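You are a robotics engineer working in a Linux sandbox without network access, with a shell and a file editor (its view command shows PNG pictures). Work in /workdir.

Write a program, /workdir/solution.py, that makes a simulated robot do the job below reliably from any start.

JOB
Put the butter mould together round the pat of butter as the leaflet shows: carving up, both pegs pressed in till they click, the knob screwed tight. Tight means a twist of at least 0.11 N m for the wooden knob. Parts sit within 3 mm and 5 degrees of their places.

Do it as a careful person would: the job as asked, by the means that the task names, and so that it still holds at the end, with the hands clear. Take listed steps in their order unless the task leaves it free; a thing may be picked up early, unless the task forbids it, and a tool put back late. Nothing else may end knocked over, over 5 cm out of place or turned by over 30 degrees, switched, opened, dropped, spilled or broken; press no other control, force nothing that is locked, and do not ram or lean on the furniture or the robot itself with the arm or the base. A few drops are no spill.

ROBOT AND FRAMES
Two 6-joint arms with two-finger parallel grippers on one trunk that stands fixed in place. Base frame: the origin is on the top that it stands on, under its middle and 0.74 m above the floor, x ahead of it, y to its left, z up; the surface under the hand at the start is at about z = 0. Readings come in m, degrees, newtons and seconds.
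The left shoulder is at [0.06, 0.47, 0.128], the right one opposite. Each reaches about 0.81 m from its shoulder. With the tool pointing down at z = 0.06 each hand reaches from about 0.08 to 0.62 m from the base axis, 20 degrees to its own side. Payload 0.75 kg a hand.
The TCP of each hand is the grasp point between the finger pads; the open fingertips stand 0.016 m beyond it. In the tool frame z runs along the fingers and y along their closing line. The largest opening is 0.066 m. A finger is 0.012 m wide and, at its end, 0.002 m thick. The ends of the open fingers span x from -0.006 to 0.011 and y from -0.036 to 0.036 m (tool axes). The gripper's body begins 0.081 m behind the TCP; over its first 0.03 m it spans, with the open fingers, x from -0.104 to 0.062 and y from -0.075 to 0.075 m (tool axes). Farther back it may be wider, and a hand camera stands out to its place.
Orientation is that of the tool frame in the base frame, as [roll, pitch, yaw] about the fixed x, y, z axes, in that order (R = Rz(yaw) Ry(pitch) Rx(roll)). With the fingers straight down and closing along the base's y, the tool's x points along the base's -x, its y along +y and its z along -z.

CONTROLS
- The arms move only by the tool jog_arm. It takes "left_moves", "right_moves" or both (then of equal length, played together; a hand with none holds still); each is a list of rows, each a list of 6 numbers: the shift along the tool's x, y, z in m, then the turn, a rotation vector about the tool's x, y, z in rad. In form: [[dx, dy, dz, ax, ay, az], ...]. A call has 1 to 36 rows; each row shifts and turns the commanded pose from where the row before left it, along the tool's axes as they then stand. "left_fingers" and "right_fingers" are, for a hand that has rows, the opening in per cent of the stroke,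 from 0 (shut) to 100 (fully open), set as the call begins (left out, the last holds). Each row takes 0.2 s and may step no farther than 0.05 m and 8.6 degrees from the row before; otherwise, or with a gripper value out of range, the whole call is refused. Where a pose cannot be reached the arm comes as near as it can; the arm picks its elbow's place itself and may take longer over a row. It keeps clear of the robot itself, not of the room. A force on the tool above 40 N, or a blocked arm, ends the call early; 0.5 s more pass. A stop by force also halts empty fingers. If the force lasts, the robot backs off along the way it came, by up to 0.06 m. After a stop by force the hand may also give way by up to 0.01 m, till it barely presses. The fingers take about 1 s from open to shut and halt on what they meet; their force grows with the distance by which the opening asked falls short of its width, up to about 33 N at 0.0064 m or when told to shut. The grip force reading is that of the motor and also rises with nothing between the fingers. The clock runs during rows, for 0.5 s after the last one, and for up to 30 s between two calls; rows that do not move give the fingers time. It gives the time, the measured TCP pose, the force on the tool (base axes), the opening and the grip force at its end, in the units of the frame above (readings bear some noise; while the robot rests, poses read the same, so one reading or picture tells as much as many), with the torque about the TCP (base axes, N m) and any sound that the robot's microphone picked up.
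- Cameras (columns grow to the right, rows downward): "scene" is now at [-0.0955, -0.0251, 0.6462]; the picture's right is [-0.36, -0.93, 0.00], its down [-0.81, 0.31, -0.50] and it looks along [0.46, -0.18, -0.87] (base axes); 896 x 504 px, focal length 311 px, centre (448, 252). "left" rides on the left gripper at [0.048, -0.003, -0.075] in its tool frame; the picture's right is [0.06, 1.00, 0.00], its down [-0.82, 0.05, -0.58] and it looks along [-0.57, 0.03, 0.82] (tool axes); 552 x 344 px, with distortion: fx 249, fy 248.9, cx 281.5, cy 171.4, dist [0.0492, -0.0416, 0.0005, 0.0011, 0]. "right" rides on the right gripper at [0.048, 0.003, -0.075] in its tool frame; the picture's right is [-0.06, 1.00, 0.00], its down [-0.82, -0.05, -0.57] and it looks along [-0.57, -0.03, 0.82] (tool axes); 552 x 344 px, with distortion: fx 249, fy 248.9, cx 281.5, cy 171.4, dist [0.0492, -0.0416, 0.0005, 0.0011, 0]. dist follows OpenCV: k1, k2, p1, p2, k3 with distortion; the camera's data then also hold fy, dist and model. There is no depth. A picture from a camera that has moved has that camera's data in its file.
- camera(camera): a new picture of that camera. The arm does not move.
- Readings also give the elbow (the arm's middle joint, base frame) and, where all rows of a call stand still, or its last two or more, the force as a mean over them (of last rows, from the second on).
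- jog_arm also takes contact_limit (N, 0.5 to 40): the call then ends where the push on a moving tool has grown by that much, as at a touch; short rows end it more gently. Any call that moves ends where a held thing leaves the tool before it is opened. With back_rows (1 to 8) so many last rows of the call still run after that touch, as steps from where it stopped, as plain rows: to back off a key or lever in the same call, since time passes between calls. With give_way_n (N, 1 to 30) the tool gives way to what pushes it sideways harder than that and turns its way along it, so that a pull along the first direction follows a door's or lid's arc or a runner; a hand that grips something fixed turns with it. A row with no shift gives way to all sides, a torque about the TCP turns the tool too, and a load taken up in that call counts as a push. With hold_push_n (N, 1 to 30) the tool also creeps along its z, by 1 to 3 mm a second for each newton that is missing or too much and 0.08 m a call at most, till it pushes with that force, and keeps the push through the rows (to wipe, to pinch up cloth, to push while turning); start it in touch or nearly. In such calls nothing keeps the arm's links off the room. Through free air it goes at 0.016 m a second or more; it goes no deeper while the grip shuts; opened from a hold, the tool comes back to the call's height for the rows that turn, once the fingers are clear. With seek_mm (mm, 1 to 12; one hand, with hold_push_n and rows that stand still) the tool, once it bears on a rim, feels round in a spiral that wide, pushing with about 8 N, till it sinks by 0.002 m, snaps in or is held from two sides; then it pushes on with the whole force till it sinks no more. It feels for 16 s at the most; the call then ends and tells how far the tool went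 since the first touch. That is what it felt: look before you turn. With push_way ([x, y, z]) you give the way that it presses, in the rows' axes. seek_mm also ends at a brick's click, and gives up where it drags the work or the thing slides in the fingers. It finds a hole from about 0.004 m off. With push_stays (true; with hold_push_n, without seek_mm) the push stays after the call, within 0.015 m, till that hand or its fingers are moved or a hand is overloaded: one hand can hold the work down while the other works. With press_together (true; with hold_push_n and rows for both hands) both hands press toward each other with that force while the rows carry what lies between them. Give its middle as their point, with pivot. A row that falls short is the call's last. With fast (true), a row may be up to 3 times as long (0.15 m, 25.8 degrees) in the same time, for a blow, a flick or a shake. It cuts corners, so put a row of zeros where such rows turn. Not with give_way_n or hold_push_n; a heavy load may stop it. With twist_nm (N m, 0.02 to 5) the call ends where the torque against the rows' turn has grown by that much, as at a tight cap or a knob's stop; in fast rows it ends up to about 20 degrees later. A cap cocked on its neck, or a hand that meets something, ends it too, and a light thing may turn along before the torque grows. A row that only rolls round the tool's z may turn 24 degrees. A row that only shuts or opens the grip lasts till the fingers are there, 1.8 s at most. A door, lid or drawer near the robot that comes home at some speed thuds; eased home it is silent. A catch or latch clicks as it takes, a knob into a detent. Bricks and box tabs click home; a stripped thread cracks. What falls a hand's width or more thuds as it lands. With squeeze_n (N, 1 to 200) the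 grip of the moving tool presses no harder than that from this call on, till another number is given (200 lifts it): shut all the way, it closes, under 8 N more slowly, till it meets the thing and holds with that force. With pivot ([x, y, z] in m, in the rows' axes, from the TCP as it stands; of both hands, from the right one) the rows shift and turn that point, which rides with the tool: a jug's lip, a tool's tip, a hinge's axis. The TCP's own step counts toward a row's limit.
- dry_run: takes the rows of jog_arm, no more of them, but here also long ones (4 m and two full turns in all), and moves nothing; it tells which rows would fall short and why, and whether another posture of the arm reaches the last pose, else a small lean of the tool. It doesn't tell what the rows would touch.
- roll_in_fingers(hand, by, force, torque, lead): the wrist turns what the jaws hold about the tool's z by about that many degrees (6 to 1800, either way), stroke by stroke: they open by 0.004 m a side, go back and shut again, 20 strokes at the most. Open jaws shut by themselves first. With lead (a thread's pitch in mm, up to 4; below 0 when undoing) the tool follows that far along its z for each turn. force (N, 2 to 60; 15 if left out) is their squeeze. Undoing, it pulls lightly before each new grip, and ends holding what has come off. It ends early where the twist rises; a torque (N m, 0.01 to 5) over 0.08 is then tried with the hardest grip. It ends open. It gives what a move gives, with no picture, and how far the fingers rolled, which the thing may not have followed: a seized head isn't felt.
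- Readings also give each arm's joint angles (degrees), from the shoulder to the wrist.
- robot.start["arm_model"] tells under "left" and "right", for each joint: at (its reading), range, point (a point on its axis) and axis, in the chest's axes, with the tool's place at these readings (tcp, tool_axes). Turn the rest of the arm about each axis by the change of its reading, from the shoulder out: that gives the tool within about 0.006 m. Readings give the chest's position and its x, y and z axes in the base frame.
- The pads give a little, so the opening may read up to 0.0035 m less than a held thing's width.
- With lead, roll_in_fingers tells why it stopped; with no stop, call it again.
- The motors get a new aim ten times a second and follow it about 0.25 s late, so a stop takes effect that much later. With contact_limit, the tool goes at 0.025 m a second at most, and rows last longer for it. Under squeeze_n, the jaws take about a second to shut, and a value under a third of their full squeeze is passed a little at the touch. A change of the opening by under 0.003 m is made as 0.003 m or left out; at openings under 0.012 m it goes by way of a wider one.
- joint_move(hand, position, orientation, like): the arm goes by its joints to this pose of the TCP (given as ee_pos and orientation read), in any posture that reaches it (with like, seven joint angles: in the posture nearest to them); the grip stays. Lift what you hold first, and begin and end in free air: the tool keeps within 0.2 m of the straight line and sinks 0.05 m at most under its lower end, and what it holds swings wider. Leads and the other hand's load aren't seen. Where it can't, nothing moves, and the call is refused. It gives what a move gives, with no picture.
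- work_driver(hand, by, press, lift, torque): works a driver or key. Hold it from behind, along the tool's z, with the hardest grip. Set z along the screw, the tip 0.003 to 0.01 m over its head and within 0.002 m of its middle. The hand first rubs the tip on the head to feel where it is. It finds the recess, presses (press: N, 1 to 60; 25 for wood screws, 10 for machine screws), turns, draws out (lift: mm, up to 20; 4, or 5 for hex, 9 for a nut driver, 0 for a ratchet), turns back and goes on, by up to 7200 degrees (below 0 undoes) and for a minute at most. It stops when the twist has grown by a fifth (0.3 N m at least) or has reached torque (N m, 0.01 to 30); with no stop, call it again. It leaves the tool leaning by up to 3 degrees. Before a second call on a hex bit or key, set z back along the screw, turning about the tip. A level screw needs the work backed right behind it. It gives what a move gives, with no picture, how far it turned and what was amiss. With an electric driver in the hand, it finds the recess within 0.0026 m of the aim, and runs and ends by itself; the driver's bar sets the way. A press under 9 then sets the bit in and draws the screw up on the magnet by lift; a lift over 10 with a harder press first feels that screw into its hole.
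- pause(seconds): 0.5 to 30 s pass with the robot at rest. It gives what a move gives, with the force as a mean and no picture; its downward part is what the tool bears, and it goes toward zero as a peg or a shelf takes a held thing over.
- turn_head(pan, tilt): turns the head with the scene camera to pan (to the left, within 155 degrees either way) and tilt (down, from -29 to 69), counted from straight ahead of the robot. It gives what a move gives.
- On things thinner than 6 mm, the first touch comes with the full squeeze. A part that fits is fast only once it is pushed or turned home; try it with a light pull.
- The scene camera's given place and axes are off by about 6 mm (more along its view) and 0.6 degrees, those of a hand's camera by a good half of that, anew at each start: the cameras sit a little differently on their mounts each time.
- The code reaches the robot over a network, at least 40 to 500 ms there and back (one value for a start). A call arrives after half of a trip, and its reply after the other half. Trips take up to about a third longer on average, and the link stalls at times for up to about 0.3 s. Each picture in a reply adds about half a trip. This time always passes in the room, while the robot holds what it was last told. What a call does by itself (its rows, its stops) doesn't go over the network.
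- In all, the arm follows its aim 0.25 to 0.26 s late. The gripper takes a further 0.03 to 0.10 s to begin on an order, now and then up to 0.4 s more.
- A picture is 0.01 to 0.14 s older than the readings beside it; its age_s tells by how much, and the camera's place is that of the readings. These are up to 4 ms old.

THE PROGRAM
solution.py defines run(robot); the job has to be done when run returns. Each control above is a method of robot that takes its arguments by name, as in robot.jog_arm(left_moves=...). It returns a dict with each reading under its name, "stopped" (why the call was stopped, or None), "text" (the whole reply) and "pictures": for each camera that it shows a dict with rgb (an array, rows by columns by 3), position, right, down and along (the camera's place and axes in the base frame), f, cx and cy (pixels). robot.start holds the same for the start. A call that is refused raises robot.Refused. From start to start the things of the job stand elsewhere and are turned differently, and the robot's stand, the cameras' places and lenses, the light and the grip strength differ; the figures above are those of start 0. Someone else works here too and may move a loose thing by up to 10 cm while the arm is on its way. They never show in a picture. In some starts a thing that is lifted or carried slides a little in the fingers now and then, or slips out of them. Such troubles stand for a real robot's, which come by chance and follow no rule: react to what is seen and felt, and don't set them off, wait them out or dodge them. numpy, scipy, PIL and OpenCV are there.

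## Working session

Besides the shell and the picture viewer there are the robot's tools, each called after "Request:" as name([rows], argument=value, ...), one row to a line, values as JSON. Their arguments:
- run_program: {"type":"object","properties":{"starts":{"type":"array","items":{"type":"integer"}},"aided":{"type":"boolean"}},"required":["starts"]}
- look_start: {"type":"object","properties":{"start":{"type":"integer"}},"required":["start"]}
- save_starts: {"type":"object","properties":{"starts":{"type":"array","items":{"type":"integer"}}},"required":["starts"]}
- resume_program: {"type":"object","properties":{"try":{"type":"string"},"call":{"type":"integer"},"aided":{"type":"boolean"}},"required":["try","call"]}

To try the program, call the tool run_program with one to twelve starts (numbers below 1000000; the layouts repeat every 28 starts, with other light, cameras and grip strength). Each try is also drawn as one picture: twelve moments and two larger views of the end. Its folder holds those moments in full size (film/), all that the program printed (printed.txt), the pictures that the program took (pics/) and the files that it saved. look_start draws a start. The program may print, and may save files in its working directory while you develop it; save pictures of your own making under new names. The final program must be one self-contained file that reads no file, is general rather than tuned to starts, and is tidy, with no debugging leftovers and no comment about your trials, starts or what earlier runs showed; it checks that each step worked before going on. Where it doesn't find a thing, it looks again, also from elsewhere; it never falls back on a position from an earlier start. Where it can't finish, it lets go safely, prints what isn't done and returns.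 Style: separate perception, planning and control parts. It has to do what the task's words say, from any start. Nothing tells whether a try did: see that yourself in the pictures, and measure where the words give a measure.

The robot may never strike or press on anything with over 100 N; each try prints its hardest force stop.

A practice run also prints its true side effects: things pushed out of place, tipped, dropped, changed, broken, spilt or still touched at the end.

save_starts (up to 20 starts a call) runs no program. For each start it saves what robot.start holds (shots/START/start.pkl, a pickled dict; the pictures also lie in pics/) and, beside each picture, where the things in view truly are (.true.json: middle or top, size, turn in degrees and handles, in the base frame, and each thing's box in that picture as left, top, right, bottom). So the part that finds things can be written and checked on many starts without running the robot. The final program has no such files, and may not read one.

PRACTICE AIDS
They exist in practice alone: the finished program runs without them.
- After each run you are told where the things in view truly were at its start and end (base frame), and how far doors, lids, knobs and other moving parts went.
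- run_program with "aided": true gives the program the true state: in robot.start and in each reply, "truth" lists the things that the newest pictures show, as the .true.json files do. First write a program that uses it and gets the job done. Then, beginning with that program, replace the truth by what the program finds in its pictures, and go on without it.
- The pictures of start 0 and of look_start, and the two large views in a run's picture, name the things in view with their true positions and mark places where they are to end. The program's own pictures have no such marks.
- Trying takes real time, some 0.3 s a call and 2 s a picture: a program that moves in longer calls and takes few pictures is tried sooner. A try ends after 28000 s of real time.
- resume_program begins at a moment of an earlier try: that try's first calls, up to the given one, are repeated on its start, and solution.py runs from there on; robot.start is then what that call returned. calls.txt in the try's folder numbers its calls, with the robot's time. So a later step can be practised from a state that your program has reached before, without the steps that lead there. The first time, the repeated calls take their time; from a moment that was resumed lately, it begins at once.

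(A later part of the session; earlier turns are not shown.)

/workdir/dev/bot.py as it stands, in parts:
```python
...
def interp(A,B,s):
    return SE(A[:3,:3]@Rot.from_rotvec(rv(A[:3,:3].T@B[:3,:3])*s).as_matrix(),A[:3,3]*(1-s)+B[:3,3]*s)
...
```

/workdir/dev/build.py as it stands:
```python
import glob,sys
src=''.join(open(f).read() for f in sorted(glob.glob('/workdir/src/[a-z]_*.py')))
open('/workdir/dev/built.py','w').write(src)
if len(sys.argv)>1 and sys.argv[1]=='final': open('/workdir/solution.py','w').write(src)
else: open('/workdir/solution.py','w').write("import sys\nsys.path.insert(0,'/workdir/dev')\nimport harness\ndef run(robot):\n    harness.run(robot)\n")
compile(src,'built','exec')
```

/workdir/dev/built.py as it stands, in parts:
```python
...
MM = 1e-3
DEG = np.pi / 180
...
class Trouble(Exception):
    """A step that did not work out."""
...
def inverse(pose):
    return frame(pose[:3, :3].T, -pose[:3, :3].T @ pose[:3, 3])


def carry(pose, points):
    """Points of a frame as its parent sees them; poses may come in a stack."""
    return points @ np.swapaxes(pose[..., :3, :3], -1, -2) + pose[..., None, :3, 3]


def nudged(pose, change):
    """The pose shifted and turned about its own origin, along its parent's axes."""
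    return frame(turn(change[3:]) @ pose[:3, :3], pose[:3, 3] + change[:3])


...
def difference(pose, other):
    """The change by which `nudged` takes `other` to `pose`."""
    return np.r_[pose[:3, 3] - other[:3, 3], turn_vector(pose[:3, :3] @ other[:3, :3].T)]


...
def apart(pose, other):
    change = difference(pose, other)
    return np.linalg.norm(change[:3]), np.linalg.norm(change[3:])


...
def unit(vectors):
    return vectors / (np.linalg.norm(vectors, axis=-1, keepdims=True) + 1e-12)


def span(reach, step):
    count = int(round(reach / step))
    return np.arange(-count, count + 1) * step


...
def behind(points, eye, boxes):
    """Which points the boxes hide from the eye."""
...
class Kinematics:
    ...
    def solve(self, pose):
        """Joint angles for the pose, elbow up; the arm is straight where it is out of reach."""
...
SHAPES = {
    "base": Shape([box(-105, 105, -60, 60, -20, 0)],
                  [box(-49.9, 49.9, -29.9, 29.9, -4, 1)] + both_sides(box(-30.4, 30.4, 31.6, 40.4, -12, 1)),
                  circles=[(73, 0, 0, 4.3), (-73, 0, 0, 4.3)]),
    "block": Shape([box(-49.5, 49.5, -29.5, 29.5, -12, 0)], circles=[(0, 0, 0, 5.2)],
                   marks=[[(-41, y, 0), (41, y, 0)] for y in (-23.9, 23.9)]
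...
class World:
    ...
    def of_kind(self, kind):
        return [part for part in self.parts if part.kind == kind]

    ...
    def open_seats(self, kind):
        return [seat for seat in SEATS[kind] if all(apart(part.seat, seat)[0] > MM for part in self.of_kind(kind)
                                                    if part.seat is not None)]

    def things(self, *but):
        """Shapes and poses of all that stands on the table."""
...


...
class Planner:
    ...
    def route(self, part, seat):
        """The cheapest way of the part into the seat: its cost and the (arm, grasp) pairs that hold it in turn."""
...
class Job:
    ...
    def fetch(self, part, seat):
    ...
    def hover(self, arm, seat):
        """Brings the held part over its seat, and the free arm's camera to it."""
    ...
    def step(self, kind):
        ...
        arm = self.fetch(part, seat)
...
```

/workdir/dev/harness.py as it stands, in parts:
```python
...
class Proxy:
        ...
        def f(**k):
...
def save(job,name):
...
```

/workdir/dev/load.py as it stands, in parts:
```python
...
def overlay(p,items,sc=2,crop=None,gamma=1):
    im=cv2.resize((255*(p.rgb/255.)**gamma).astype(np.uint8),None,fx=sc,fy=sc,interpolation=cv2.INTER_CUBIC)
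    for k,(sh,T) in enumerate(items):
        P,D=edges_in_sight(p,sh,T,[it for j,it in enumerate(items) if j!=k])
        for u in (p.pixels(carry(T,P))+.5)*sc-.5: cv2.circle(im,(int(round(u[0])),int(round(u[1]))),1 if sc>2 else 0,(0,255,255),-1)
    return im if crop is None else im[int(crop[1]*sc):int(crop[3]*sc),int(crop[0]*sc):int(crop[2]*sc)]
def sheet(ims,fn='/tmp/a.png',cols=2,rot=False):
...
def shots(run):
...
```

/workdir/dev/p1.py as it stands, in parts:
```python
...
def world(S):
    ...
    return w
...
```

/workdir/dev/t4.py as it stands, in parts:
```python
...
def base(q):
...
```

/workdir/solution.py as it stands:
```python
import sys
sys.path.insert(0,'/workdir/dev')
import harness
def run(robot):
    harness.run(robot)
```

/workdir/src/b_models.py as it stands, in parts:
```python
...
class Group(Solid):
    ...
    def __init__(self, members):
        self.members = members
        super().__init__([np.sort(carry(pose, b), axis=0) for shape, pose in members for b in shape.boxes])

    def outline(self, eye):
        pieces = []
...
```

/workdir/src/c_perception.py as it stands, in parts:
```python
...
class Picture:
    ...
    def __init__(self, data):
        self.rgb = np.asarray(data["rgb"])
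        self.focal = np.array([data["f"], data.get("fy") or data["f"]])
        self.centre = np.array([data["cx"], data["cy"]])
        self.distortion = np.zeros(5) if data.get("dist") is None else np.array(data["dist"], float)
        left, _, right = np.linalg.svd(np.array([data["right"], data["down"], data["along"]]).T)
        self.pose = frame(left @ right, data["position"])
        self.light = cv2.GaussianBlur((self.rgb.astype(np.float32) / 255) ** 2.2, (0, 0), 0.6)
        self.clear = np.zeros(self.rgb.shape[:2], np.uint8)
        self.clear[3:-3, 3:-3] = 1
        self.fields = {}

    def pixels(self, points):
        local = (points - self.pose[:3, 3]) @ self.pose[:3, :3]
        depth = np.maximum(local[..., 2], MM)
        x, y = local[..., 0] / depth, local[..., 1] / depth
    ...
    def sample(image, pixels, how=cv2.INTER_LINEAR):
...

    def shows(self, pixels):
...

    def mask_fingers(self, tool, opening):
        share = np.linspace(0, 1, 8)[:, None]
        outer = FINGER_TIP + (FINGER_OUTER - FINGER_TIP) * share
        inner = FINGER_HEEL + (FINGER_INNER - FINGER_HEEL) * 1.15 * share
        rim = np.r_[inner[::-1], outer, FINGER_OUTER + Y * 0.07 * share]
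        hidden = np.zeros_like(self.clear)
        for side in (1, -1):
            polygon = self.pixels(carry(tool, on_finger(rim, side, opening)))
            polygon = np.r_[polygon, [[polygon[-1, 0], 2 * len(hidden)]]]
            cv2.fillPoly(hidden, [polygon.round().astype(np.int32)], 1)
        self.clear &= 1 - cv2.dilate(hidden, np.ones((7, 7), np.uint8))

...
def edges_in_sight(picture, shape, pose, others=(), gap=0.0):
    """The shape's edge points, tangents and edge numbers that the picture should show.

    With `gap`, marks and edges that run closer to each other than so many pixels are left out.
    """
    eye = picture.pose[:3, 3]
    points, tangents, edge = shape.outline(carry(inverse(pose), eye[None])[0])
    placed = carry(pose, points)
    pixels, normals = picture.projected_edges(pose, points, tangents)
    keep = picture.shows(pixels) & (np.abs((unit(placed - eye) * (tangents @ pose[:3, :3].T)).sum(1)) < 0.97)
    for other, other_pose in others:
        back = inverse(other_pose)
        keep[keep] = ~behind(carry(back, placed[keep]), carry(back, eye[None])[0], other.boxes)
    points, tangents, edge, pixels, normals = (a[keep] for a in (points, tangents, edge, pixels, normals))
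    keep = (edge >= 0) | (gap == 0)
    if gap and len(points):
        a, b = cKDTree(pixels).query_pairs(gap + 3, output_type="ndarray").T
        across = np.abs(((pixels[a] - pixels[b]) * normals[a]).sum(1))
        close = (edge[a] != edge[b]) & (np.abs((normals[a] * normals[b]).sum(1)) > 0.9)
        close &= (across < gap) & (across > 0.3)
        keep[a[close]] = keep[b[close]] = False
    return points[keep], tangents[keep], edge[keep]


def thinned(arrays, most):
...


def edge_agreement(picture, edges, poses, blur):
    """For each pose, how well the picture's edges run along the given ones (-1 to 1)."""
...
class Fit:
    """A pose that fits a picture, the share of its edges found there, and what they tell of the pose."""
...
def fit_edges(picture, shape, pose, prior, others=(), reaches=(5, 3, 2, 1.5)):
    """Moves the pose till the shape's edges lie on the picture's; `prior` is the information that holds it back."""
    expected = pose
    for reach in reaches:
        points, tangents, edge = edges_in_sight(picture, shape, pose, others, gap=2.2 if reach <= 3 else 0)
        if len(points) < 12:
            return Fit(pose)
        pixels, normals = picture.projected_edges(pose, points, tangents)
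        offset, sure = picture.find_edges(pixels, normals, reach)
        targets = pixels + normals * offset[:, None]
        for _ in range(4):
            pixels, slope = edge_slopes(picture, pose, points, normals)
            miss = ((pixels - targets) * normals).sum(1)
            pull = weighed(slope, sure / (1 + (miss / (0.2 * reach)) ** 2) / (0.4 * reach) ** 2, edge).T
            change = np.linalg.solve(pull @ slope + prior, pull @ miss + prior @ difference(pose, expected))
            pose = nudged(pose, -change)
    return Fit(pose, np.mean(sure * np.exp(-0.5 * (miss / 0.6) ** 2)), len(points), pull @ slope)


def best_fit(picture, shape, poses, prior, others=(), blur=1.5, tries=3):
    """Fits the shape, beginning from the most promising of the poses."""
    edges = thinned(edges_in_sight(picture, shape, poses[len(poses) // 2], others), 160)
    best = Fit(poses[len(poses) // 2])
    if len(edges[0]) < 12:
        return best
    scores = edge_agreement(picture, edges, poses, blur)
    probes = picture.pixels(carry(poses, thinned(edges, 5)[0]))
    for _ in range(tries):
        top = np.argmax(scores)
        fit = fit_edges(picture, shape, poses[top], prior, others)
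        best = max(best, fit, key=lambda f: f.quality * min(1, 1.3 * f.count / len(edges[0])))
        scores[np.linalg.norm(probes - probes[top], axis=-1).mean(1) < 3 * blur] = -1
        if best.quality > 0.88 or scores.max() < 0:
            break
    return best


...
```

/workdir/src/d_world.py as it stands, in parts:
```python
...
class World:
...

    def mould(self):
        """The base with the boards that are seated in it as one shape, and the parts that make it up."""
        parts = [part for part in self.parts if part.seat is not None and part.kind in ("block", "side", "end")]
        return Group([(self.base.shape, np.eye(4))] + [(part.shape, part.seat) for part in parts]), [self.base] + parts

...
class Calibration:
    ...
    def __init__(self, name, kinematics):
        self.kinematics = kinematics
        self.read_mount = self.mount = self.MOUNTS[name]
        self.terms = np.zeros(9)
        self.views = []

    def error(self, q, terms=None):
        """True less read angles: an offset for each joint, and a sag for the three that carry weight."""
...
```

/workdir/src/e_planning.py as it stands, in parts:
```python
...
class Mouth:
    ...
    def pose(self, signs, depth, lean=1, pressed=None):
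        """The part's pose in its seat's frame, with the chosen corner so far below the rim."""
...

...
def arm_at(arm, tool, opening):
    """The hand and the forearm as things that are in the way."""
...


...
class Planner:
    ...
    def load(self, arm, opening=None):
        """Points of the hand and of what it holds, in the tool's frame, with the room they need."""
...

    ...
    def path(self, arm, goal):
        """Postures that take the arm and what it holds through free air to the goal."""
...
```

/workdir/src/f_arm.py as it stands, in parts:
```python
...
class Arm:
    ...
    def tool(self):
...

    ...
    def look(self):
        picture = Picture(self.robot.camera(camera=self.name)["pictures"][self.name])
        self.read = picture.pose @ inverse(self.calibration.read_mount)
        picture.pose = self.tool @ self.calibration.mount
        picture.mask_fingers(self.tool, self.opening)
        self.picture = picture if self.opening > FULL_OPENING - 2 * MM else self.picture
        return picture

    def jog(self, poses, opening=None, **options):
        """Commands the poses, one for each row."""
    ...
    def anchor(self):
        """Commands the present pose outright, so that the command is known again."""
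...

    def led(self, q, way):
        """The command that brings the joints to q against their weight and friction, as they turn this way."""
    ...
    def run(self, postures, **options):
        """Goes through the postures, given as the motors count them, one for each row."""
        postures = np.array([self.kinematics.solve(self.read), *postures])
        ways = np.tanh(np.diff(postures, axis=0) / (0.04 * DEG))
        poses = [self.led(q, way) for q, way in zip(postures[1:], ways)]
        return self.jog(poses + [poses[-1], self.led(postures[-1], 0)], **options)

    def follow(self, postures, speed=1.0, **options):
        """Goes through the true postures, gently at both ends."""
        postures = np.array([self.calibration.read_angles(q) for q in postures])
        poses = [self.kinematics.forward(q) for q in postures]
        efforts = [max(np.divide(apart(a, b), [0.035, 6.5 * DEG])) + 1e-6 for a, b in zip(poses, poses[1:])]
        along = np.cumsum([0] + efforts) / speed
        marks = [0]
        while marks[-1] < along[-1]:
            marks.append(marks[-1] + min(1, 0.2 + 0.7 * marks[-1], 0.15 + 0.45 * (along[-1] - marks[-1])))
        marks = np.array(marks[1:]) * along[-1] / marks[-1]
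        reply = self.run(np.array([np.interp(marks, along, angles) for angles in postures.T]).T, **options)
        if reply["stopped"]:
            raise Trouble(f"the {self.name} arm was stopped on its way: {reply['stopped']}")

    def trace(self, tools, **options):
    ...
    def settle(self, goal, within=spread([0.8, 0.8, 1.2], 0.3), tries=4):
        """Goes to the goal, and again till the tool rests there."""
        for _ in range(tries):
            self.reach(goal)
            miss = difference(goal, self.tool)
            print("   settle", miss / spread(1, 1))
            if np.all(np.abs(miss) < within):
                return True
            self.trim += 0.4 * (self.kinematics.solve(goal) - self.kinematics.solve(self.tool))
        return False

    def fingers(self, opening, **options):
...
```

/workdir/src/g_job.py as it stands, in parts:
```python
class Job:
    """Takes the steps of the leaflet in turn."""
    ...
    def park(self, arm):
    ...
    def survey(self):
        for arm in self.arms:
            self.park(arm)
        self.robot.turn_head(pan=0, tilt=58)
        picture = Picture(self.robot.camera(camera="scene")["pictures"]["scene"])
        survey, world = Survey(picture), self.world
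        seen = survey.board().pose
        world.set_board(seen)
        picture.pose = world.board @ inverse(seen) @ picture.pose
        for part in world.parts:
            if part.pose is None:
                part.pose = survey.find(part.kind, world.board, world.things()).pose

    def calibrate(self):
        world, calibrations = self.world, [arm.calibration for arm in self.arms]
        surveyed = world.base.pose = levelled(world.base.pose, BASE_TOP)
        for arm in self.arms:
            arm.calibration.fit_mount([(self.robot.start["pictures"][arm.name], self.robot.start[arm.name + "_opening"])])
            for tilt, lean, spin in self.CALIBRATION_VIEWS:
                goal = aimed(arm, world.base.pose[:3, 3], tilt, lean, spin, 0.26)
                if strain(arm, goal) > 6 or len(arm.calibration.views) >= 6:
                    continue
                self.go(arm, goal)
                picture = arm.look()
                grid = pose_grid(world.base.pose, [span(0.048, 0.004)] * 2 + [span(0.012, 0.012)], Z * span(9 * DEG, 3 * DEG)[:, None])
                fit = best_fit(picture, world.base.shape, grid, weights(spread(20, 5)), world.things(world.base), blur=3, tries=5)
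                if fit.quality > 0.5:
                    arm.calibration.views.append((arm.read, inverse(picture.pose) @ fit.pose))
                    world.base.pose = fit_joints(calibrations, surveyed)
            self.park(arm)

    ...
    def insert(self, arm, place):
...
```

Request:
resume_program(try="025_start28", call=146)

```text
start 28: the program ran to its end; ended at 484 s after 60 calls; force stops 4, the hardest at 45 N; side effects: none; picture: runs/027_start28/film.png
truly, at the start (base frame, m): butter mould base middle [0.315, -0.06, 0.022], turned -90.0 degrees; carved print block middle [0.235, 0.264, 0.018], turned 169.0 degrees; butter pat middle [0.385, 0.116, 0.034], turned 1.0 degrees; grooved side board middle [0.423, -0.295, 0.052], turned -90.0 degrees; grooved side board middle [0.487, -0.295, 0.052], turned -90.0 degrees; end board middle [0.295, -0.221, 0.043], turned -90.0 degrees; end board middle [0.295, -0.269, 0.043], turned -90.0 degrees; clamp yoke middle [0.19, -0.256, 0.023], turned 128.0 degrees; clamp yoke middle [0.272, -0.431, 0.029], turned 172.0 degrees; press plate middle [0.48, 0.14, 0.022], turned -90.0 degrees; locking peg middle [0.465, -0.032, 0.06], turned -90.0 degrees; locking peg middle [0.465, -0.088, 0.06], turned -90.0 degrees; wooden knob middle [0.401, 0.306, 0.028], turned -9.0 degrees; work board middle [0.38, -0.06, 0.024], turned -90.0 degrees; butter mould leaflet middle [0.645, 0.21, 0.133], turned -90.0 degrees
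truly, at the end (base frame, m): butter mould base middle [0.315, -0.06, 0.022], turned -90.0 degrees; carved print block middle [0.316, -0.06, 0.034], turned -90.0 degrees; butter pat middle [0.315, -0.059, 0.06], turned -90.0 degrees; grooved side board middle [0.279, -0.06, 0.058], turned -90.0 degrees; grooved side board middle [0.351, -0.06, 0.058], turned 90.0 degrees; end board middle [0.296, -0.221, 0.043], turned -90.0 degrees; end board middle [0.314, -0.006, 0.063], turned -90.0 degrees; clamp yoke middle [0.19, -0.256, 0.023], turned 128.0 degrees; clamp yoke middle [0.272, -0.431, 0.029], turned 172.0 degrees; press plate middle [0.48, 0.14, 0.022], turned -90.0 degrees; locking peg middle [0.465, -0.032, 0.06], turned -90.0 degrees; locking peg middle [0.465, -0.088, 0.06], turned -90.0 degrees; wooden knob middle [0.401, 0.306, 0.028], turned -9.0 degrees; work board middle [0.38, -0.06, 0.024], turned -90.0 degrees
 0.21 -0.08 -0.06]
   settle [ 0.39 -0.15  1.41  0.02 -0.18 -0.04]
   read sunk 4.1
  fits 0.80/320 0.80/73 0.74/886 0.90/192
    fuse [0.95 0.33 0.95 0.57] [ 0.1  -0.19  1.17  0.37  0.14 -0.11]
  base [ 0.36 -0.15 -0.25  0.08 -0.13 -0.05] grip [-0.17 -0.17  0.18 -0.4  -0.13 -0.28]
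  stands [15.98  3.38 58.73 -3.08 14.97 -0.44]
   sunk 4.0 of 5.0
   read sunk 14.5
  fits 0.80/507 0.94/73 0.76/868 0.84/171
    fuse [0.99 0.12 0.98 0.77] [ 0.3  -0.21  0.83  0.2   0.1  -0.09]
  base [-0.19 -0.39  0.16  0.28  0.04  0.01] grip [ 0.01  0.31 -0.25  0.37  0.05 -0.33]
  stands [-0.65  0.74 47.64 -0.   -0.54  0.06]
   sunk 14.3 of 14.0
  fits 0.70/292 0.92/61 0.75/771 0.83/44
    fuse [0.98 0.76 0.99 0.76] [ 0.63  0.35  0.86  0.35  0.36 -0.4 ]
  base [-0.13  0.25  0.54 -0.18 -0.23  0.24] grip [ 0.39  0.06 -1.01  0.49  1.85  0.33]
  stands [-0.13 -0.43  0.88 -1.9  -0.01 -0.71]
  seated 0.78 87 [ 3.11 -2.67 -1.99 -0.05  1.03 -0.13]
[ck e1 call 184 t=436 real 62 robot 50]
== end
  spot end 0.9 130 [-16.38   3.05  -0.79  -0.4    0.29  -0.42]
  spot end 0.56 101 [ 1.34  2.07 -2.52  0.01 -0.42 -0.19]
   settle [-0.68 -1.81 -3.39 -0.23  0.16 -0.16]
   settle [-0.91 -2.21 -3.52 -0.44  0.25 -0.15]
   settle [-1.12 -1.89 -3.42 -0.54  0.44  0.05]
   settle [-1.19 -1.19 -3.29 -0.35  0.46 -0.04]
  spot end 0.63 104 [ 6.65  0.37 -0.81  0.03 -0.11  0.24]
   settle [  4.96  -3.26 -16.61  -1.13   0.5    0.3 ]
   settle [  1.9   -8.4  -16.72  -2.4    1.64  -0.28]
   settle [  1.71  -8.9  -16.71  -2.31   1.65  -0.38]
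   settle [  1.29  -9.49 -16.63  -2.41   1.65  -0.58]
  spot end 0.57 88 [-1.97 -3.17  0.33  0.39  0.16  0.13]
  grip [-8.92 -1.46 16.56  1.74  2.41  0.45]
  shut 0.0 19.0
  held 0.55 54 [ 0.12  8.    2.73 -2.45  0.38 -0.3 ]
  watch 40 1.2935606882153177
  fits 0.79/479 0.45/117 0.80/539 0.41/157
Traceback (most recent call last):
  File "/workdir/dev/harness.py", line 37, in run
    try: exp.main(job)
         ~~~~~~~~^^^^^
  File "/workdir/dev/exp.py", line 8, in main
    print('==',k); job.step(k); save(job,name)
                   ~~~~~~~~^^^
  File "/workdir/dev/built.py", line 1600, in step
    place = self.hover(arm, seat)
  File "/workdir/dev/built.py", line 1545, in hover
    self.sight(arm, place, 12 * MM)
    ~~~~~~~~~~^^^^^^^^^^^^^^^^^^^^^
  File "/workdir/dev/built.py", line 1520, in sight
    raise Trouble(f"the {thing} is not to be seen where it should be")
built.Trouble: the end is not to be seen where it should be
[ck end call 206 t=483 real 94 robot 77]
```

```bash
cd /workdir; grep -v 'settle\|spot\|fuse\|shut\|  grip' runs/027_start28/printed.txt | cut -c1-130 | head -150
```

```text
== end
  held 0.82 70 [-0.27 -0.13  2.08  0.17  2.51  0.45]
  watch 34 0.9728775979906044
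  fits 0.76/647 0.86/111 0.78/937 0.85/174
  base [-2.23  0.35 -0.63 -0.51  0.02  0.21] grip [ 0.82  0.16 -4.49  0.36  0.18 -0.23]
  stands [20.25 -2.22 82.35  3.87 18.18  1.13]
  fits 0.76/420 0.76/68 0.76/925 0.85/193
  base [-0.06  0.17  0.31 -0.09 -0.02 -0.03] grip [-0.19  0.01 -0.02 -0.46 -0.52  0.45]
  stands [18.11  0.27 68.27 -3.79 18.53 -1.76]
   read sunk 4.1
  fits 0.80/320 0.80/73 0.74/886 0.90/192
  base [ 0.36 -0.15 -0.25  0.08 -0.13 -0.05] grip [-0.17 -0.17  0.18 -0.4  -0.13 -0.28]
  stands [15.98  3.38 58.73 -3.08 14.97 -0.44]
   sunk 4.0 of 5.0
   read sunk 14.5
  fits 0.80/507 0.94/73 0.76/868 0.84/171
  base [-0.19 -0.39  0.16  0.28  0.04  0.01] grip [ 0.01  0.31 -0.25  0.37  0.05 -0.33]
  stands [-0.65  0.74 47.64 -0.   -0.54  0.06]
   sunk 14.3 of 14.0
  fits 0.70/292 0.92/61 0.75/771 0.83/44
  base [-0.13  0.25  0.54 -0.18 -0.23  0.24] grip [ 0.39  0.06 -1.01  0.49  1.85  0.33]
  stands [-0.13 -0.43  0.88 -1.9  -0.01 -0.71]
  seated 0.78 87 [ 3.11 -2.67 -1.99 -0.05  1.03 -0.13]
[ck e1 call 184 t=436 real 62 robot 50]
== end
  held 0.55 54 [ 0.12  8.    2.73 -2.45  0.38 -0.3 ]
  watch 40 1.2935606882153177
  fits 0.79/479 0.45/117 0.80/539 0.41/157
Traceback (most recent call last):
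  File "/workdir/dev/harness.py", line 37, in run
    try: exp.main(job)
         ~~~~~~~~^^^^^
  File "/workdir/dev/exp.py", line 8, in main
    print('==',k); job.step(k); save(job,name)
                   ~~~~~~~~^^^
  File "/workdir/dev/built.py", line 1600, in step
    place = self.hover(arm, seat)
  File "/workdir/dev/built.py", line 1545, in hover
    self.sight(arm, place, 12 * MM)
    ~~~~~~~~~~^^^^^^^^^^^^^^^^^^^^^
  File "/workdir/dev/built.py", line 1520, in sight
    raise Trouble(f"the {thing} is not to be seen where it should be")
built.Trouble: the end is not to be seen where it should be
[ck end call 206 t=483 real 94 robot 77]
```

```bash
cd /workdir; cat > dev/k3.py <<'E'
import sys; sys.path.insert(0,'/workdir/dev')
exec(open('/workdir/dev/load.py').read())
import harness,built
sh=shots('027'); ns=[n for n in sorted(sh) if n>184][:2]; print(ns)
p,a,job=sh[ns[0]]; part=[q for q in job.world.of_kind('end') if q.seat is None][0]
ims=[overlay(p,[(SHAPES['end'],part.pose),(SHAPES['board'],job.world.board)],2,gamma=.8)]
p2,a,job2=sh[ns[1]]; part2=[q for q in job2.world.of_kind('end') if q.seat is None][0]
ims.append(overlay(p,[(SHAPES['end'],part2.pose)],2,gamma=.8))
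sheet(ims,cols=1)
E
python dev/k3.py
```

```text
[187, 189]Traceback (most recent call last):
  File "/workdir/dev/k3.py", line 6, in <module>
    ims=[overlay(p,[(SHAPES['end'],part.pose),(SHAPES['board'],job.world.board)],2,gamma=.8)]
         ~~~~~~~^^^^^^^^^^^^^^^^^^^^^^^^^^^^^^^^^^^^^^^^^^^^^^^^^^^^^^^^^^^^^^^^^^^^^^^^^^^^
  File "<string>", line 8, in overlay
ValueError: too many values to unpack (expected 2)
```

```bash
cd /workdir; sed -i 's/P,D=edges_in_sight/P,D,_=edges_in_sight/' dev/load.py; python dev/k3.py
```

```text
[187, 189]
```

View /tmp/a.png

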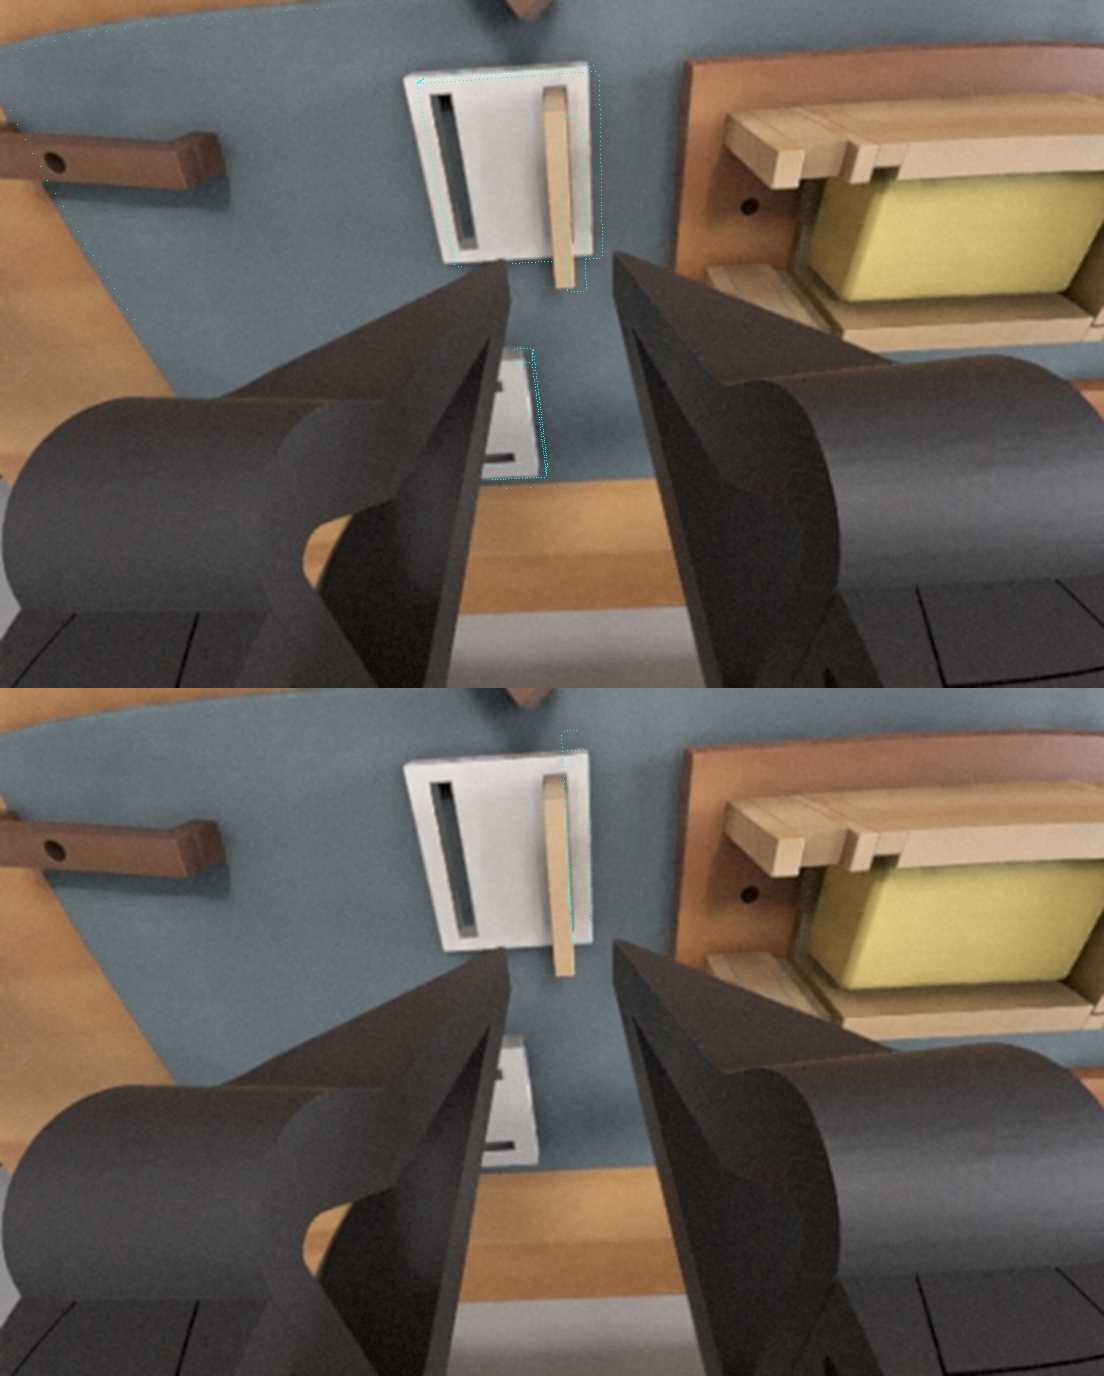

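```bash
cd /workdir; cat > dev/k4.py <<'E'
import sys; sys.path.insert(0,'/workdir/dev')
exec(open('/workdir/dev/load.py').read())
import harness,built,collections
def tones(p): 
    l=np.log(p.light+.002); return np.dstack([l[...,0]-l[...,1],l[...,2]-l[...,1],l[...,1]])
def visible(p,pts,others):
    keep=p.shows(p.pixels(pts)); eye=p.pose[:3,3]
    for o,T in others:
        b=inverse(T); keep[keep]=~behind(carry(b,pts[keep]),carry(b,eye[None])[0],o.boxes)
    return pts[keep]
out=collections.defaultdict(list)
for run in ('011','019','025'):
  for n,(p,a,job) in shots(run).items():
    if a is None or n>250: continue
    t=tones(p); w=job.world; arms=[x for o in job.arms if o is not a for x in arm_at(o,o.tool,o.opening)]
    held=[(o.part.shape,o.tool@o.grip) for o in job.arms if o.part]
    pts=carry(w.board,np.array(list(itertools.product(span(.14,.01),span(.4,.01),[.0001])))); pts=visible(p,pts,w.things()+arms+held)
    if len(pts)>50: out[a.name,'board'].append(np.median(p.sample(t,p.pixels(pts)),0))
    for q in w.parts:
        if q.holder: continue
        pts=visible(p,carry(q.pose,q.shape.core),w.things(q)+arms+held)
        if len(pts)>.5*len(q.shape.core): out[a.name,q.kind].append(np.median(p.sample(t,p.pixels(pts)),0))
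for k,v in sorted(out.items()):
    v=np.array(v); b=np.median(out[k[0],'board'],0); print(k,len(v),np.median(v,0)-b*(k[1]!='board'),'p10',np.percentile(v-b,10,0),'p90',np.percentile(v-b,90,0))
E
python dev/k4.py
```

```text
('left', 'base') 5 [ 1.29 -1.14  0.12] p10 [ 1.24 -1.17  0.07] p90 [ 1.3  -1.05  0.27]
('left', 'block') 4 [ 0.7  -0.61  1.4 ] p10 [ 0.7  -0.65  1.25] p90 [ 0.71 -0.58  1.62]
('left', 'board') 38 [-0.36  0.21 -2.29] p10 [-0.02 -0.02 -0.27] p90 [0.02 0.01 0.19]
('left', 'butter') 16 [ 0.54 -1.46  1.37] p10 [ 0.52 -1.5   1.05] p90 [ 0.57 -1.41  1.75]
('left', 'end') 16 [ 0.73 -0.76  0.91] p10 [ 0.69 -0.78  0.73] p90 [ 0.75 -0.69  1.4 ]
('left', 'knob') 1 [ 0.88 -0.42 -0.78] p10 [ 0.88 -0.42 -0.78] p90 [ 0.88 -0.42 -0.78]
('left', 'peg') 23 [ 0.69 -0.7   0.89] p10 [ 0.65 -0.81  0.19] p90 [ 0.78 -0.68  1.32]
('left', 'plate') 2 [ 1.29 -1.03 -0.42] p10 [ 1.28 -1.04 -0.42] p90 [ 1.3  -1.01 -0.41]
('left', 'side') 38 [ 0.81 -0.83  0.65] p10 [ 0.7  -1.32 -0.56] p90 [ 0.93 -0.77  0.95]
('left', 'yoke') 19 [ 1.28 -1.02 -0.87] p10 [ 0.88 -1.03 -1.22] p90 [ 1.3  -0.53 -0.45]
('right', 'base') 6 [ 1.19 -0.96  0.17] p10 [ 0.95 -1.06 -0.04] p90 [ 1.24 -0.59  0.61]
('right', 'block') 1 [ 0.3  -0.17  2.05] p10 [ 0.3  -0.17  2.05] p90 [ 0.3  -0.17  2.05]
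('right', 'board') 30 [-0.23  0.11 -2.27] p10 [-0.02 -0.01 -0.25] p90 [0.04 0.01 0.2 ]
('right', 'butter') 6 [ 0.5 -1.3  1.5] p10 [ 0.43 -1.42  0.48] p90 [ 0.55 -1.17  1.94]
('right', 'end') 21 [ 0.69 -0.72  0.9 ] p10 [ 0.57 -0.77 -0.38] p90 [ 0.77 -0.48  1.38]
('right', 'knob') 3 [ 0.84 -0.44  0.04] p10 [ 0.65 -0.76 -0.7 ] p90 [ 0.9 -0.4  0.8]
('right', 'peg') 8 [ 0.68 -0.64  0.61] p10 [ 0.54 -0.8   0.33] p90 [ 0.77 -0.48  1.11]
('right', 'plate') 4 [ 1.09 -0.77  0.29] p10 [ 0.83 -0.97  0.2 ] p90 [ 1.22 -0.4   0.78]
('right', 'side') 6 [ 0.71 -0.79  0.8 ] p10 [ 0.68 -0.85  0.52] p90 [ 0.79 -0.75  1.22]
('right', 'yoke') 13 [ 0.93 -0.5  -0.96] p10 [ 0.81 -0.67 -1.73] p90 [ 1.04 -0.35 -0.53]
```

```bash
cd /workdir; python - <<'E'
p='/workdir/src/c_perception.py'; s=open(p).read()
s=s.replace('''        self.fields = {}

    def pixels''','''        self.fields = {}
        self.redness = np.log((self.light[..., 0] + 0.002) / (self.light[..., 2] + 0.002))
        self.warm = None

    def pixels''')
s=s.replace('''    def mask_fingers(''','''    def in_sight(self, points, others):
        """Which of the points are in the picture, with none of the other things before them."""
        keep = self.shows(self.pixels(points))
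        for other, pose in others:
            back = inverse(pose)
            keep[keep] = ~behind(carry(back, points[keep]), carry(back, self.pose[None, :3, 3])[0], other.boxes)
        return keep

    def board_redness(self, board, others):
        points = carry(board, np.array(list(itertools.product(span(0.14, 0.01), span(0.4, 0.01), [MM]))))
        return np.percentile(self.sample(self.redness, self.pixels(points[self.in_sight(points, others)])), 35)

    def mark_warm(self, board_redness):
        """Marks what has the colour of wood or butter, unlike the racks, the work board and the arms."""
        self.warm = np.clip((self.redness - board_redness - 0.6) / 0.3, 0, 1).astype(np.float32)

    def warmth(self, shape, poses, others):
        """For each pose, the share of the shape's face that has a part's colour."""
        core = thinned([shape.core], 60)[0]
        core = core[self.in_sight(carry(poses[len(poses) // 2], core), others)]
        if self.warm is None or len(core) < 6:
            return np.ones(len(poses))
        pixels = self.pixels(carry(poses, core))
        shown = self.shows(pixels)
        return (self.sample(self.warm, pixels) * shown).sum(1) / np.maximum(shown.sum(1), 1)

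    def mask_fingers(''')
s=s.replace('''    keep = picture.shows(pixels) & (np.abs((unit(placed - eye) * (tangents @ pose[:3, :3].T)).sum(1)) < 0.97)
    for other, other_pose in others:
        back = inverse(other_pose)
        keep[keep] = ~behind(carry(back, placed[keep]), carry(back, eye[None])[0], other.boxes)
''','''    keep = picture.in_sight(placed, others) & (np.abs((unit(placed - eye) * (tangents @ pose[:3, :3].T)).sum(1)) < 0.97)
''')
s=s.replace('''    return Fit(pose, np.mean(sure * np.exp(-0.5 * (miss / 0.6) ** 2)), len(points), pull @ slope)
''','''    say = np.sqrt((slope * np.linalg.solve(slope.T @ slope + prior, slope.T).T).sum(1))
    quality = np.average(sure * np.exp(-0.5 * (miss / 0.6) ** 2), weights=say)
    return Fit(pose, quality * min(1, 0.3 + picture.warmth(shape, pose[None], others)[0]), len(points), pull @ slope)
''')
s=s.replace("    scores = edge_agreement(picture, edges, poses, blur)\n    probes","    scores = edge_agreement(picture, edges, poses, blur) + 0.5 * picture.warmth(shape, poses, others)\n    probes")
s=s.replace("""        if best.quality > 0.88 or scores.max() < 0:""","""        if best.quality > 0.92 or scores.max() < 0:""")
open(p,'w').write(s)
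p='/workdir/src/b_models.py'; s=open(p).read()
s=s.replace('''for shape, pose in members for b in shape.boxes])
''','''for shape, pose in members for b in shape.boxes])
        self.core = np.concatenate([carry(pose, shape.core) for shape, pose in members])
''')
open(p,'w').write(s)
p='/workdir/src/d_world.py'; s=open(p).read()
s=s.replace('''        self.views = []
''','''        self.views = []
        self.board_redness = None
''')
open(p,'w').write(s)
p='/workdir/src/f_arm.py'; s=open(p).read()
s=s.replace('''        self.picture = picture if''','''        if self.calibration.board_redness is not None:
            picture.mark_warm(self.calibration.board_redness)
        self.picture = picture if''')
s=s.replace('''        reply = self.run(np.array([np.interp(marks, along, angles) for angles in postures.T]).T, **options)
        if reply["stopped"]:
            raise Trouble(f"the {self.name} arm was stopped on its way: {reply['stopped']}")
''','''        return self.run(np.array([np.interp(marks, along, angles) for angles in postures.T]).T, **options)
''')
s=s.replace('''        return self.jog(poses + [poses[-1], self.led(postures[-1], 0)], **options)
''','''        reply = self.jog(poses + [poses[-1], self.led(postures[-1], 0)], **options)
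        if reply["stopped"]:
            self.anchor()
            raise Trouble(f"the {self.name} arm was stopped: {reply['stopped']}")
        return reply
''')
s=s.replace('''            if np.all(np.abs(miss) < within):
                return True
''','''            if np.all(np.abs(miss) < within):
                return True
            if np.linalg.norm(miss[:3]) > 7 * MM:
                raise Trouble(f"something is in the way of the {self.name} arm")
''')
open(p,'w').write(s)
p='/workdir/src/g_job.py'; s=open(p).read()
s=s.replace('''                    arm.calibration.views.append(''','''                    arm.calibration.board_redness = picture.board_redness(world.board, world.things())
                    arm.calibration.views.append(''')
s=s.replace('''            self.park(arm)

    def spot''','''            self.park(arm)
        world.move_all(world.base.pose @ inverse(surveyed))

    def spot''')
open(p,'w').write(s)
p='/workdir/src/d_world.py'; s=open(p).read()
s=s.replace('''    def mould(self):''','''    def move_all(self, motion):
        """Moves all but the base."""
        self.board = motion @ self.board
        for part in self.parts[1:]:
            part.pose = motion @ part.pose

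    def mould(self):''')
open(p,'w').write(s)
E
python dev/build.py
cat > dev/k5.py <<'E'
# robustness of spot() against wrong guesses
import sys; sys.path.insert(0,'/workdir/dev')
exec(open('/workdir/dev/load.py').read())
import harness,built,io,contextlib
rng=np.random.default_rng(0)
for run in ('019','025','027'):
  sh=shots(run); ns=sorted(sh)
  for n,m in zip(ns,ns[1:]):
    p,a,job=sh[n]; nxt=sh[m][2]
    if a is None or a.part or n>250 or any(o.part for o in job.arms): continue
    ch=[k for k,(q,r) in enumerate(zip(job.world.parts,nxt.world.parts)) if apart(q.pose,r.pose)[0]>1e-5 and q.seat is None and r.seat is None and k]
    if len(ch)!=1: continue
    part=job.world.parts[ch[0]]; p.mark_warm({'left':-.57,'right':-.34}[a.name]); part.shape=SHAPES[part.kind]; ref=part.pose; out=[]; t=time.time()
    for k in range(6):
        part.pose=nudged(ref,np.r_[rng.uniform(-.008,.008,2),0,0,0,rng.uniform(-3,3)*DEG])
        with contextlib.redirect_stdout(io.StringIO()): f=Job.spot(job,p,part,.016)
        out.append((f.quality,*(difference(f.pose,ref)/S)[:3]))
    out=np.array(out); d=np.linalg.norm(out[:,1:]-np.median(out[:,1:],0),axis=1); print(run,n,part.kind,out[:,0],d.round(1),np.median(out[:,1:],0),round((time.time()-t)/6,2))
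E
python dev/k5.py
```

```text
019 32 block [0.56 0.58 0.56 0.54 0.54 0.6 ] [1.  0.4 1.3 1.  1.  0.3] [ 0.21 -7.04 -0.86] 0.16
019 34 block [0.94 0.94 0.94 0.94 0.94 0.94] [0. 0. 0. 0. 0. 0.] [-0.39 -0.13  0.97] 0.09
019 37 block [0.95 0.95 0.95 0.95 0.95 0.95] [0. 0. 0. 0. 0. 0.] [ 0.26 -0.21  0.6 ] 0.09
019 39 block [0.95 0.95 0.94 0.94 0.94 0.94] [0. 0. 0. 0. 0. 0.] [ 0.22 -0.13  0.1 ] 0.09
019 55 butter [0.93 0.93 0.94 0.93 0.93 0.93] [0. 0. 0. 0. 0. 0.] [-2.3  -6.19  1.13] 0.08
019 57 butter [0.97 0.97 0.97 0.97 0.97 0.96] [0. 0. 0. 0. 0. 0.] [-0.47 -0.38  0.51] 0.11
019 60 butter [0.94 0.92 0.93 0.92 0.93 0.93] [0. 0. 0. 0. 0. 0.] [-0.68 -0.24  0.36] 0.09
019 62 butter [0.95 0.93 0.95 0.95 0.94 0.95] [0. 0. 0. 0. 0. 0.] [ 0.04 -0.01  0.1 ] 0.08
025 120 side [0.88 0.89 0.92 0.88 0.89 0.89] [0.  0.  0.2 0.  0.  0. ] [-2.9  -3.96 -0.16] 0.14
025 122 side [0.92 0.92 0.92 0.92 0.92 0.92] [0.1 0.  0.  0.  0.  0. ] [ 0.47 -0.29 -0.19] 0.12
025 125 side [0.92 0.92 0.92 0.92 0.92 0.92] [0.  0.1 0.  0.  0.  0. ] [ 0.17 -0.48  0.7 ] 0.09
025 127 side [0.91 0.91 0.91 0.91 0.91 0.91] [0.1 0.  0.  0.  0.  0. ] [-0.18  0.31  0.35] 0.13
025 150 end [0.91 0.91 0.91 0.91 0.91 0.91] [0.  0.  0.  0.1 0.  0. ] [-2.03 -4.74 -0.11] 0.1
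025 152 end [0.97 0.97 0.97 0.97 0.97 0.97] [0. 0. 0. 0. 0. 0.] [0.36 0.61 0.17] 0.06
025 154 end [0.92 0.92 0.92 0.92 0.92 0.92] [0. 0. 0. 0. 0. 0.] [-0.04  0.05 -0.45] 0.06
025 157 end [0.93 0.93 0.93 0.93 0.93 0.93] [0. 0. 0. 0. 0. 0.] [-0.1   0.15  0.64] 0.06
025 179 end [0.9  0.9  0.9  0.87 0.9  0.87] [0.  0.  0.  0.  0.1 0. ] [-2.13 -4.68 -0.12] 0.09
025 181 end [0.96 0.96 0.96 0.96 0.96 0.96] [0. 0. 0. 0. 0. 0.] [0.56 0.42 0.49] 0.06
025 185 end [0.91 0.91 0.91 0.91 0.91 0.91] [0. 0. 0. 0. 0. 0.] [-0.47  0.11 -0.07] 0.09
025 187 end [0.91 0.9  0.88 0.91 0.9  0.91] [0.  0.  0.1 0.  0.  0. ] [0.26 0.08 0.06] 0.09
025 208 yoke [0.73 0.74 0.72 0.74 0.73 0.74] [0.  0.  4.7 0.  0.  0. ] [-1.13 -4.31  1.06] 0.11
025 210 yoke [0.74 0.75 0.74 0.74 0.74 0.75] [0.  0.  0.  0.  0.  0.1] [ 0.75  0.57 -1.44] 0.09
025 214 yoke [0.77 0.77 0.77 0.76 0.77 0.77] [0. 0. 0. 0. 0. 0.] [-0.12  0.26  0.2 ] 0.1
025 216 yoke [0.75 0.76 0.76 0.76 0.76 0.76] [0.  0.  0.  0.  0.3 0. ] [ 0.68  0.69 -0.73] 0.1
025 242 yoke [0.85 0.85 0.85 0.85 0.85 0.85] [0. 0. 0. 0. 0. 0.] [-1.03 -3.02 -0.06] 0.11
025 244 yoke [0.86 0.86 0.86 0.86 0.86 0.86] [0. 0. 0. 0. 0. 0.] [-0.    0.12  0.26] 0.1
025 247 yoke [0.79 0.79 0.79 0.79 0.79 0.79] [0. 0. 0. 0. 0. 0.] [ 0.13  0.28 -0.44] 0.09
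025 249 yoke [0.75 0.75 0.75 0.75 0.75 0.75] [0.  0.3 0.  0.  0.  0.3] [-0.17 -0.29  0.23] 0.09
027 150 end [0.93 0.93 0.93 0.93 0.93 0.93] [0. 0. 0. 0. 0. 0.] [-2.24 -4.81 -0.38] 0.06
027 152 end [0.94 0.94 0.94 0.94 0.94 0.94] [0. 0. 0. 0. 0. 0.] [0.37 0.61 0.21] 0.07
027 155 end [0.94 0.94 0.94 0.94 0.95 0.94] [0. 0. 0. 0. 0. 0.] [ 0.4   0.08 -0.88] 0.06
027 158 end [0.96 0.96 0.97 0.96 0.97 0.97] [0.  0.  0.  0.9 0.  0. ] [ 0.19 -0.08 -0.48] 0.06
027 187 end [0.87 0.87 0.86 0.91 0.87 0.87] [0.  0.  0.  0.1 0.  0. ] [-1.95 -4.77 -0.54] 0.1
027 189 end [0.89 0.89 0.73 0.89 0.7  0.73] [1.8 1.8 4.9 1.8 2.7 1.9] [12.11 -7.    1.82] 0.1
027 194 end [0.58 0.85 0.56 0.85 0.86 0.86] [8.7 0.  5.8 0.  0.  0. ] [14.38 -8.74  2.49] 0.09
027 199 end [0.56 0.52 0.65 0.61 0.5  0.56] [1.5 1.  0.4 0.2 0.6 0.6] [ 7.86 -3.26  2.76] 0.09
```

```bash
cd /workdir; cat > dev/exp.py <<'E'
from built import *
import built,harness,time,pickle
from harness import save
from peck import quiet,S
RESUME=('027_start28','e1')
def main(job):
    job.arms[0].calibration.board_redness=-.57; job.arms[1].calibration.board_redness=-.34
    for k,name in (('end','e2'),('yoke','y1'),('yoke','y2')):
        print('==',k); job.step(k); save(job,name)
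    parts=job.world.of_kind('peg')
    part, seat = min(itertools.product(parts, job.world.open_seats('peg')), key=lambda pair: job.planner.route(*pair)[0])
    a=job.fetch(part,seat); save(job,'pegheld'); job.hover(a,seat); save(job,'peghover')
E
python dev/build.py
```

```text
(no output)
```

Request:
resume_program(try="027_start28", call=184)

```text
start 28: the program ran to its end; ended at 753 s after 154 calls; force stops 0; side effects: mould peg1 is still touched; picture: runs/028_start28/film.png
truly, at the start (base frame, m): butter mould base middle [0.315, -0.06, 0.022], turned -90.0 degrees; carved print block middle [0.235, 0.264, 0.018], turned 169.0 degrees; butter pat middle [0.385, 0.116, 0.034], turned 1.0 degrees; grooved side board middle [0.423, -0.295, 0.052], turned -90.0 degrees; grooved side board middle [0.487, -0.295, 0.052], turned -90.0 degrees; end board middle [0.295, -0.221, 0.043], turned -90.0 degrees; end board middle [0.295, -0.269, 0.043], turned -90.0 degrees; clamp yoke middle [0.19, -0.256, 0.023], turned 128.0 degrees; clamp yoke middle [0.272, -0.431, 0.029], turned 172.0 degrees; press plate middle [0.48, 0.14, 0.022], turned -90.0 degrees; locking peg middle [0.465, -0.032, 0.06], turned -90.0 degrees; locking peg middle [0.465, -0.088, 0.06], turned -90.0 degrees; wooden knob middle [0.401, 0.306, 0.028], turned -9.0 degrees; work board middle [0.38, -0.06, 0.024], turned -90.0 degrees; butter mould leaflet middle [0.645, 0.21, 0.133], turned -90.0 degrees
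truly, at the end (base frame, m): butter mould base middle [0.315, -0.06, 0.022], turned -90.0 degrees; butter pat middle [0.315, -0.058, 0.06], turned -90.0 degrees; grooved side board middle [0.279, -0.061, 0.058], turned -90.0 degrees; grooved side board middle [0.351, -0.061, 0.058], turned 90.0 degrees; end board middle [0.314, -0.114, 0.063], turned -90.0 degrees; end board middle [0.314, -0.006, 0.063], turned -90.0 degrees; clamp yoke middle [0.315, -0.134, 0.083], turned 90.0 degrees; clamp yoke middle [0.315, 0.012, 0.083], turned 90.0 degrees; press plate middle [0.48, 0.14, 0.022], turned -90.0 degrees; locking peg middle [0.465, -0.032, 0.06], turned -90.0 degrees; locking peg middle [0.33, -0.132, 0.158], turned -80.0 degrees; wooden knob middle [0.401, 0.306, 0.028], turned -9.0 degrees; work board middle [0.38, -0.06, 0.024], turned -90.0 degrees; butter mould leaflet middle [0.645, 0.21, 0.133], turned -90.0 degrees
01  0.05  0.17  0.07]
  stands [ 1.13  0.44 15.29  0.22  9.97 -0.25]
   settle [ 0.37  1.12 -0.91  0.21  0.02 -0.01]
   read sunk 0.1
  fits 0.82/209 0.80/88 0.81/644 0.81/171
    fuse [1.   0.98 0.99 0.69] [ 1.92 -1.12  2.45  0.23  0.15 -0.02]
  base [-0.1  -0.22 -0.3   0.02  0.09 -0.12] grip [-0.13 -0.02  0.15  0.02 -0.06  0.05]
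  stands [ 2.98 -0.4   8.88  0.46  8.62 -0.24]
   sunk 0.2 of 5.0
  fits 0.80/206 0.86/88 0.83/643 0.78/179
    fuse [0.99 0.99 0.99 0.75] [ 1.79 -1.34  2.28  0.19  0.12 -0.08]
  base [ 0.08  0.18  0.19 -0.01 -0.02  0.07] grip [ 0.1  -0.   -0.13 -0.06  0.08  0.03]
  stands [ 1.07 -0.08 13.3   0.1  10.07 -0.05]
   settle [ 0.26  0.59 -1.93 -0.03  0.04 -0.09]
   settle [ 0.57  1.09 -1.42  0.07  0.04 -0.08]
   settle [-0.66 -0.1  -0.21 -0.03  0.13  0.12]
   read sunk 3.4
  fits 0.78/215 0.77/88 0.80/653 0.78/165
    fuse [1.   0.99 0.99 0.72] [ 1.89 -1.33  2.33  0.17  0.08 -0.11]
  base [ 0.02 -0.28 -0.09 -0.03 -0.   -0.01] grip [-0.1   0.05  0.08  0.05  0.04  0.01]
  stands [ 2.3  -0.72  5.82  0.22  8.6  -0.03]
   sunk 3.2 of 5.6
   read sunk 6.2
  fits 0.78/192 0.74/88 0.80/653 0.80/142
    fuse [0.99 0.99 0.98 0.64] [ 2.13 -1.12  2.29 -0.01  0.05 -0.11]
  base [-0.21 -0.21  0.04  0.22  0.01  0.01] grip [ 0.13 -0.04 -0.15 -0.16  0.   -0.02]
  stands [ 0.57  0.3   1.93  0.23  0.24 -0.04]
   sunk 6.1 of 8.0
  seated 0.84 218 [ 1.6   2.6  -1.2   0.5  -0.32  0.66]
[ck y2 call 317 t=702 real 196 robot 161]
  spot peg 0.69 80 [-0.88 -5.11 -1.53 -0.79 -0.65 -0.  ]
  spot peg 0.75 92 [ 0.22  0.82 -0.28 -0.27 -0.16 -0.02]
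   settle [ 0.69  0.96 -2.14 -0.13  0.18  0.17]
   settle [-0.33 -0.03 -0.93 -0.    0.2  -0.32]
   settle [ 0.18 -0.35 -1.95 -0.07 -0.02  0.03]
   settle [-0.01  0.36 -0.41  0.15  0.04 -0.03]
  spot peg 0.7 99 [-0.1   0.09  0.28  0.7   0.48  0.03]
   settle [ 1.11 -0.24 -0.73  0.07 -0.07  0.03]
   settle [-0.51 -0.12 -0.84 -0.07  0.08  0.14]
  spot peg 0.66 103 [-0.23 -0.23  0.38  0.5  -0.1   0.07]
  grip [ 0.48 -0.43  1.01  0.12 -0.21 -0.24]
  shut 0.0164 25.4
  held 0.66 123 [ 0.35 -0.48 -1.09  0.39 -0.44  0.18]
[ck pegheld call 334 t=741 real 214 robot 175]
  watch 39 1.5237156966941219
  fits 0.77/284 0.75/122 0.87/579 0.70/120
    fuse [0.84 0.82 0.98 0.93] [-0.04  0.37  1.82  0.18  0.44 -0.06]
  base [ 1.64 -0.47  0.2  -0.13 -0.47 -0.03] grip [ 0.27 -0.11 -0.58 -0.31  0.47  0.07]
  stands [32.95 -1.93 84.83  0.12 20.78 -0.16]
[ck peghover call 338 t=752 real 222 robot 181]
[ck end call 338 t=752 real 222 robot 181]
```

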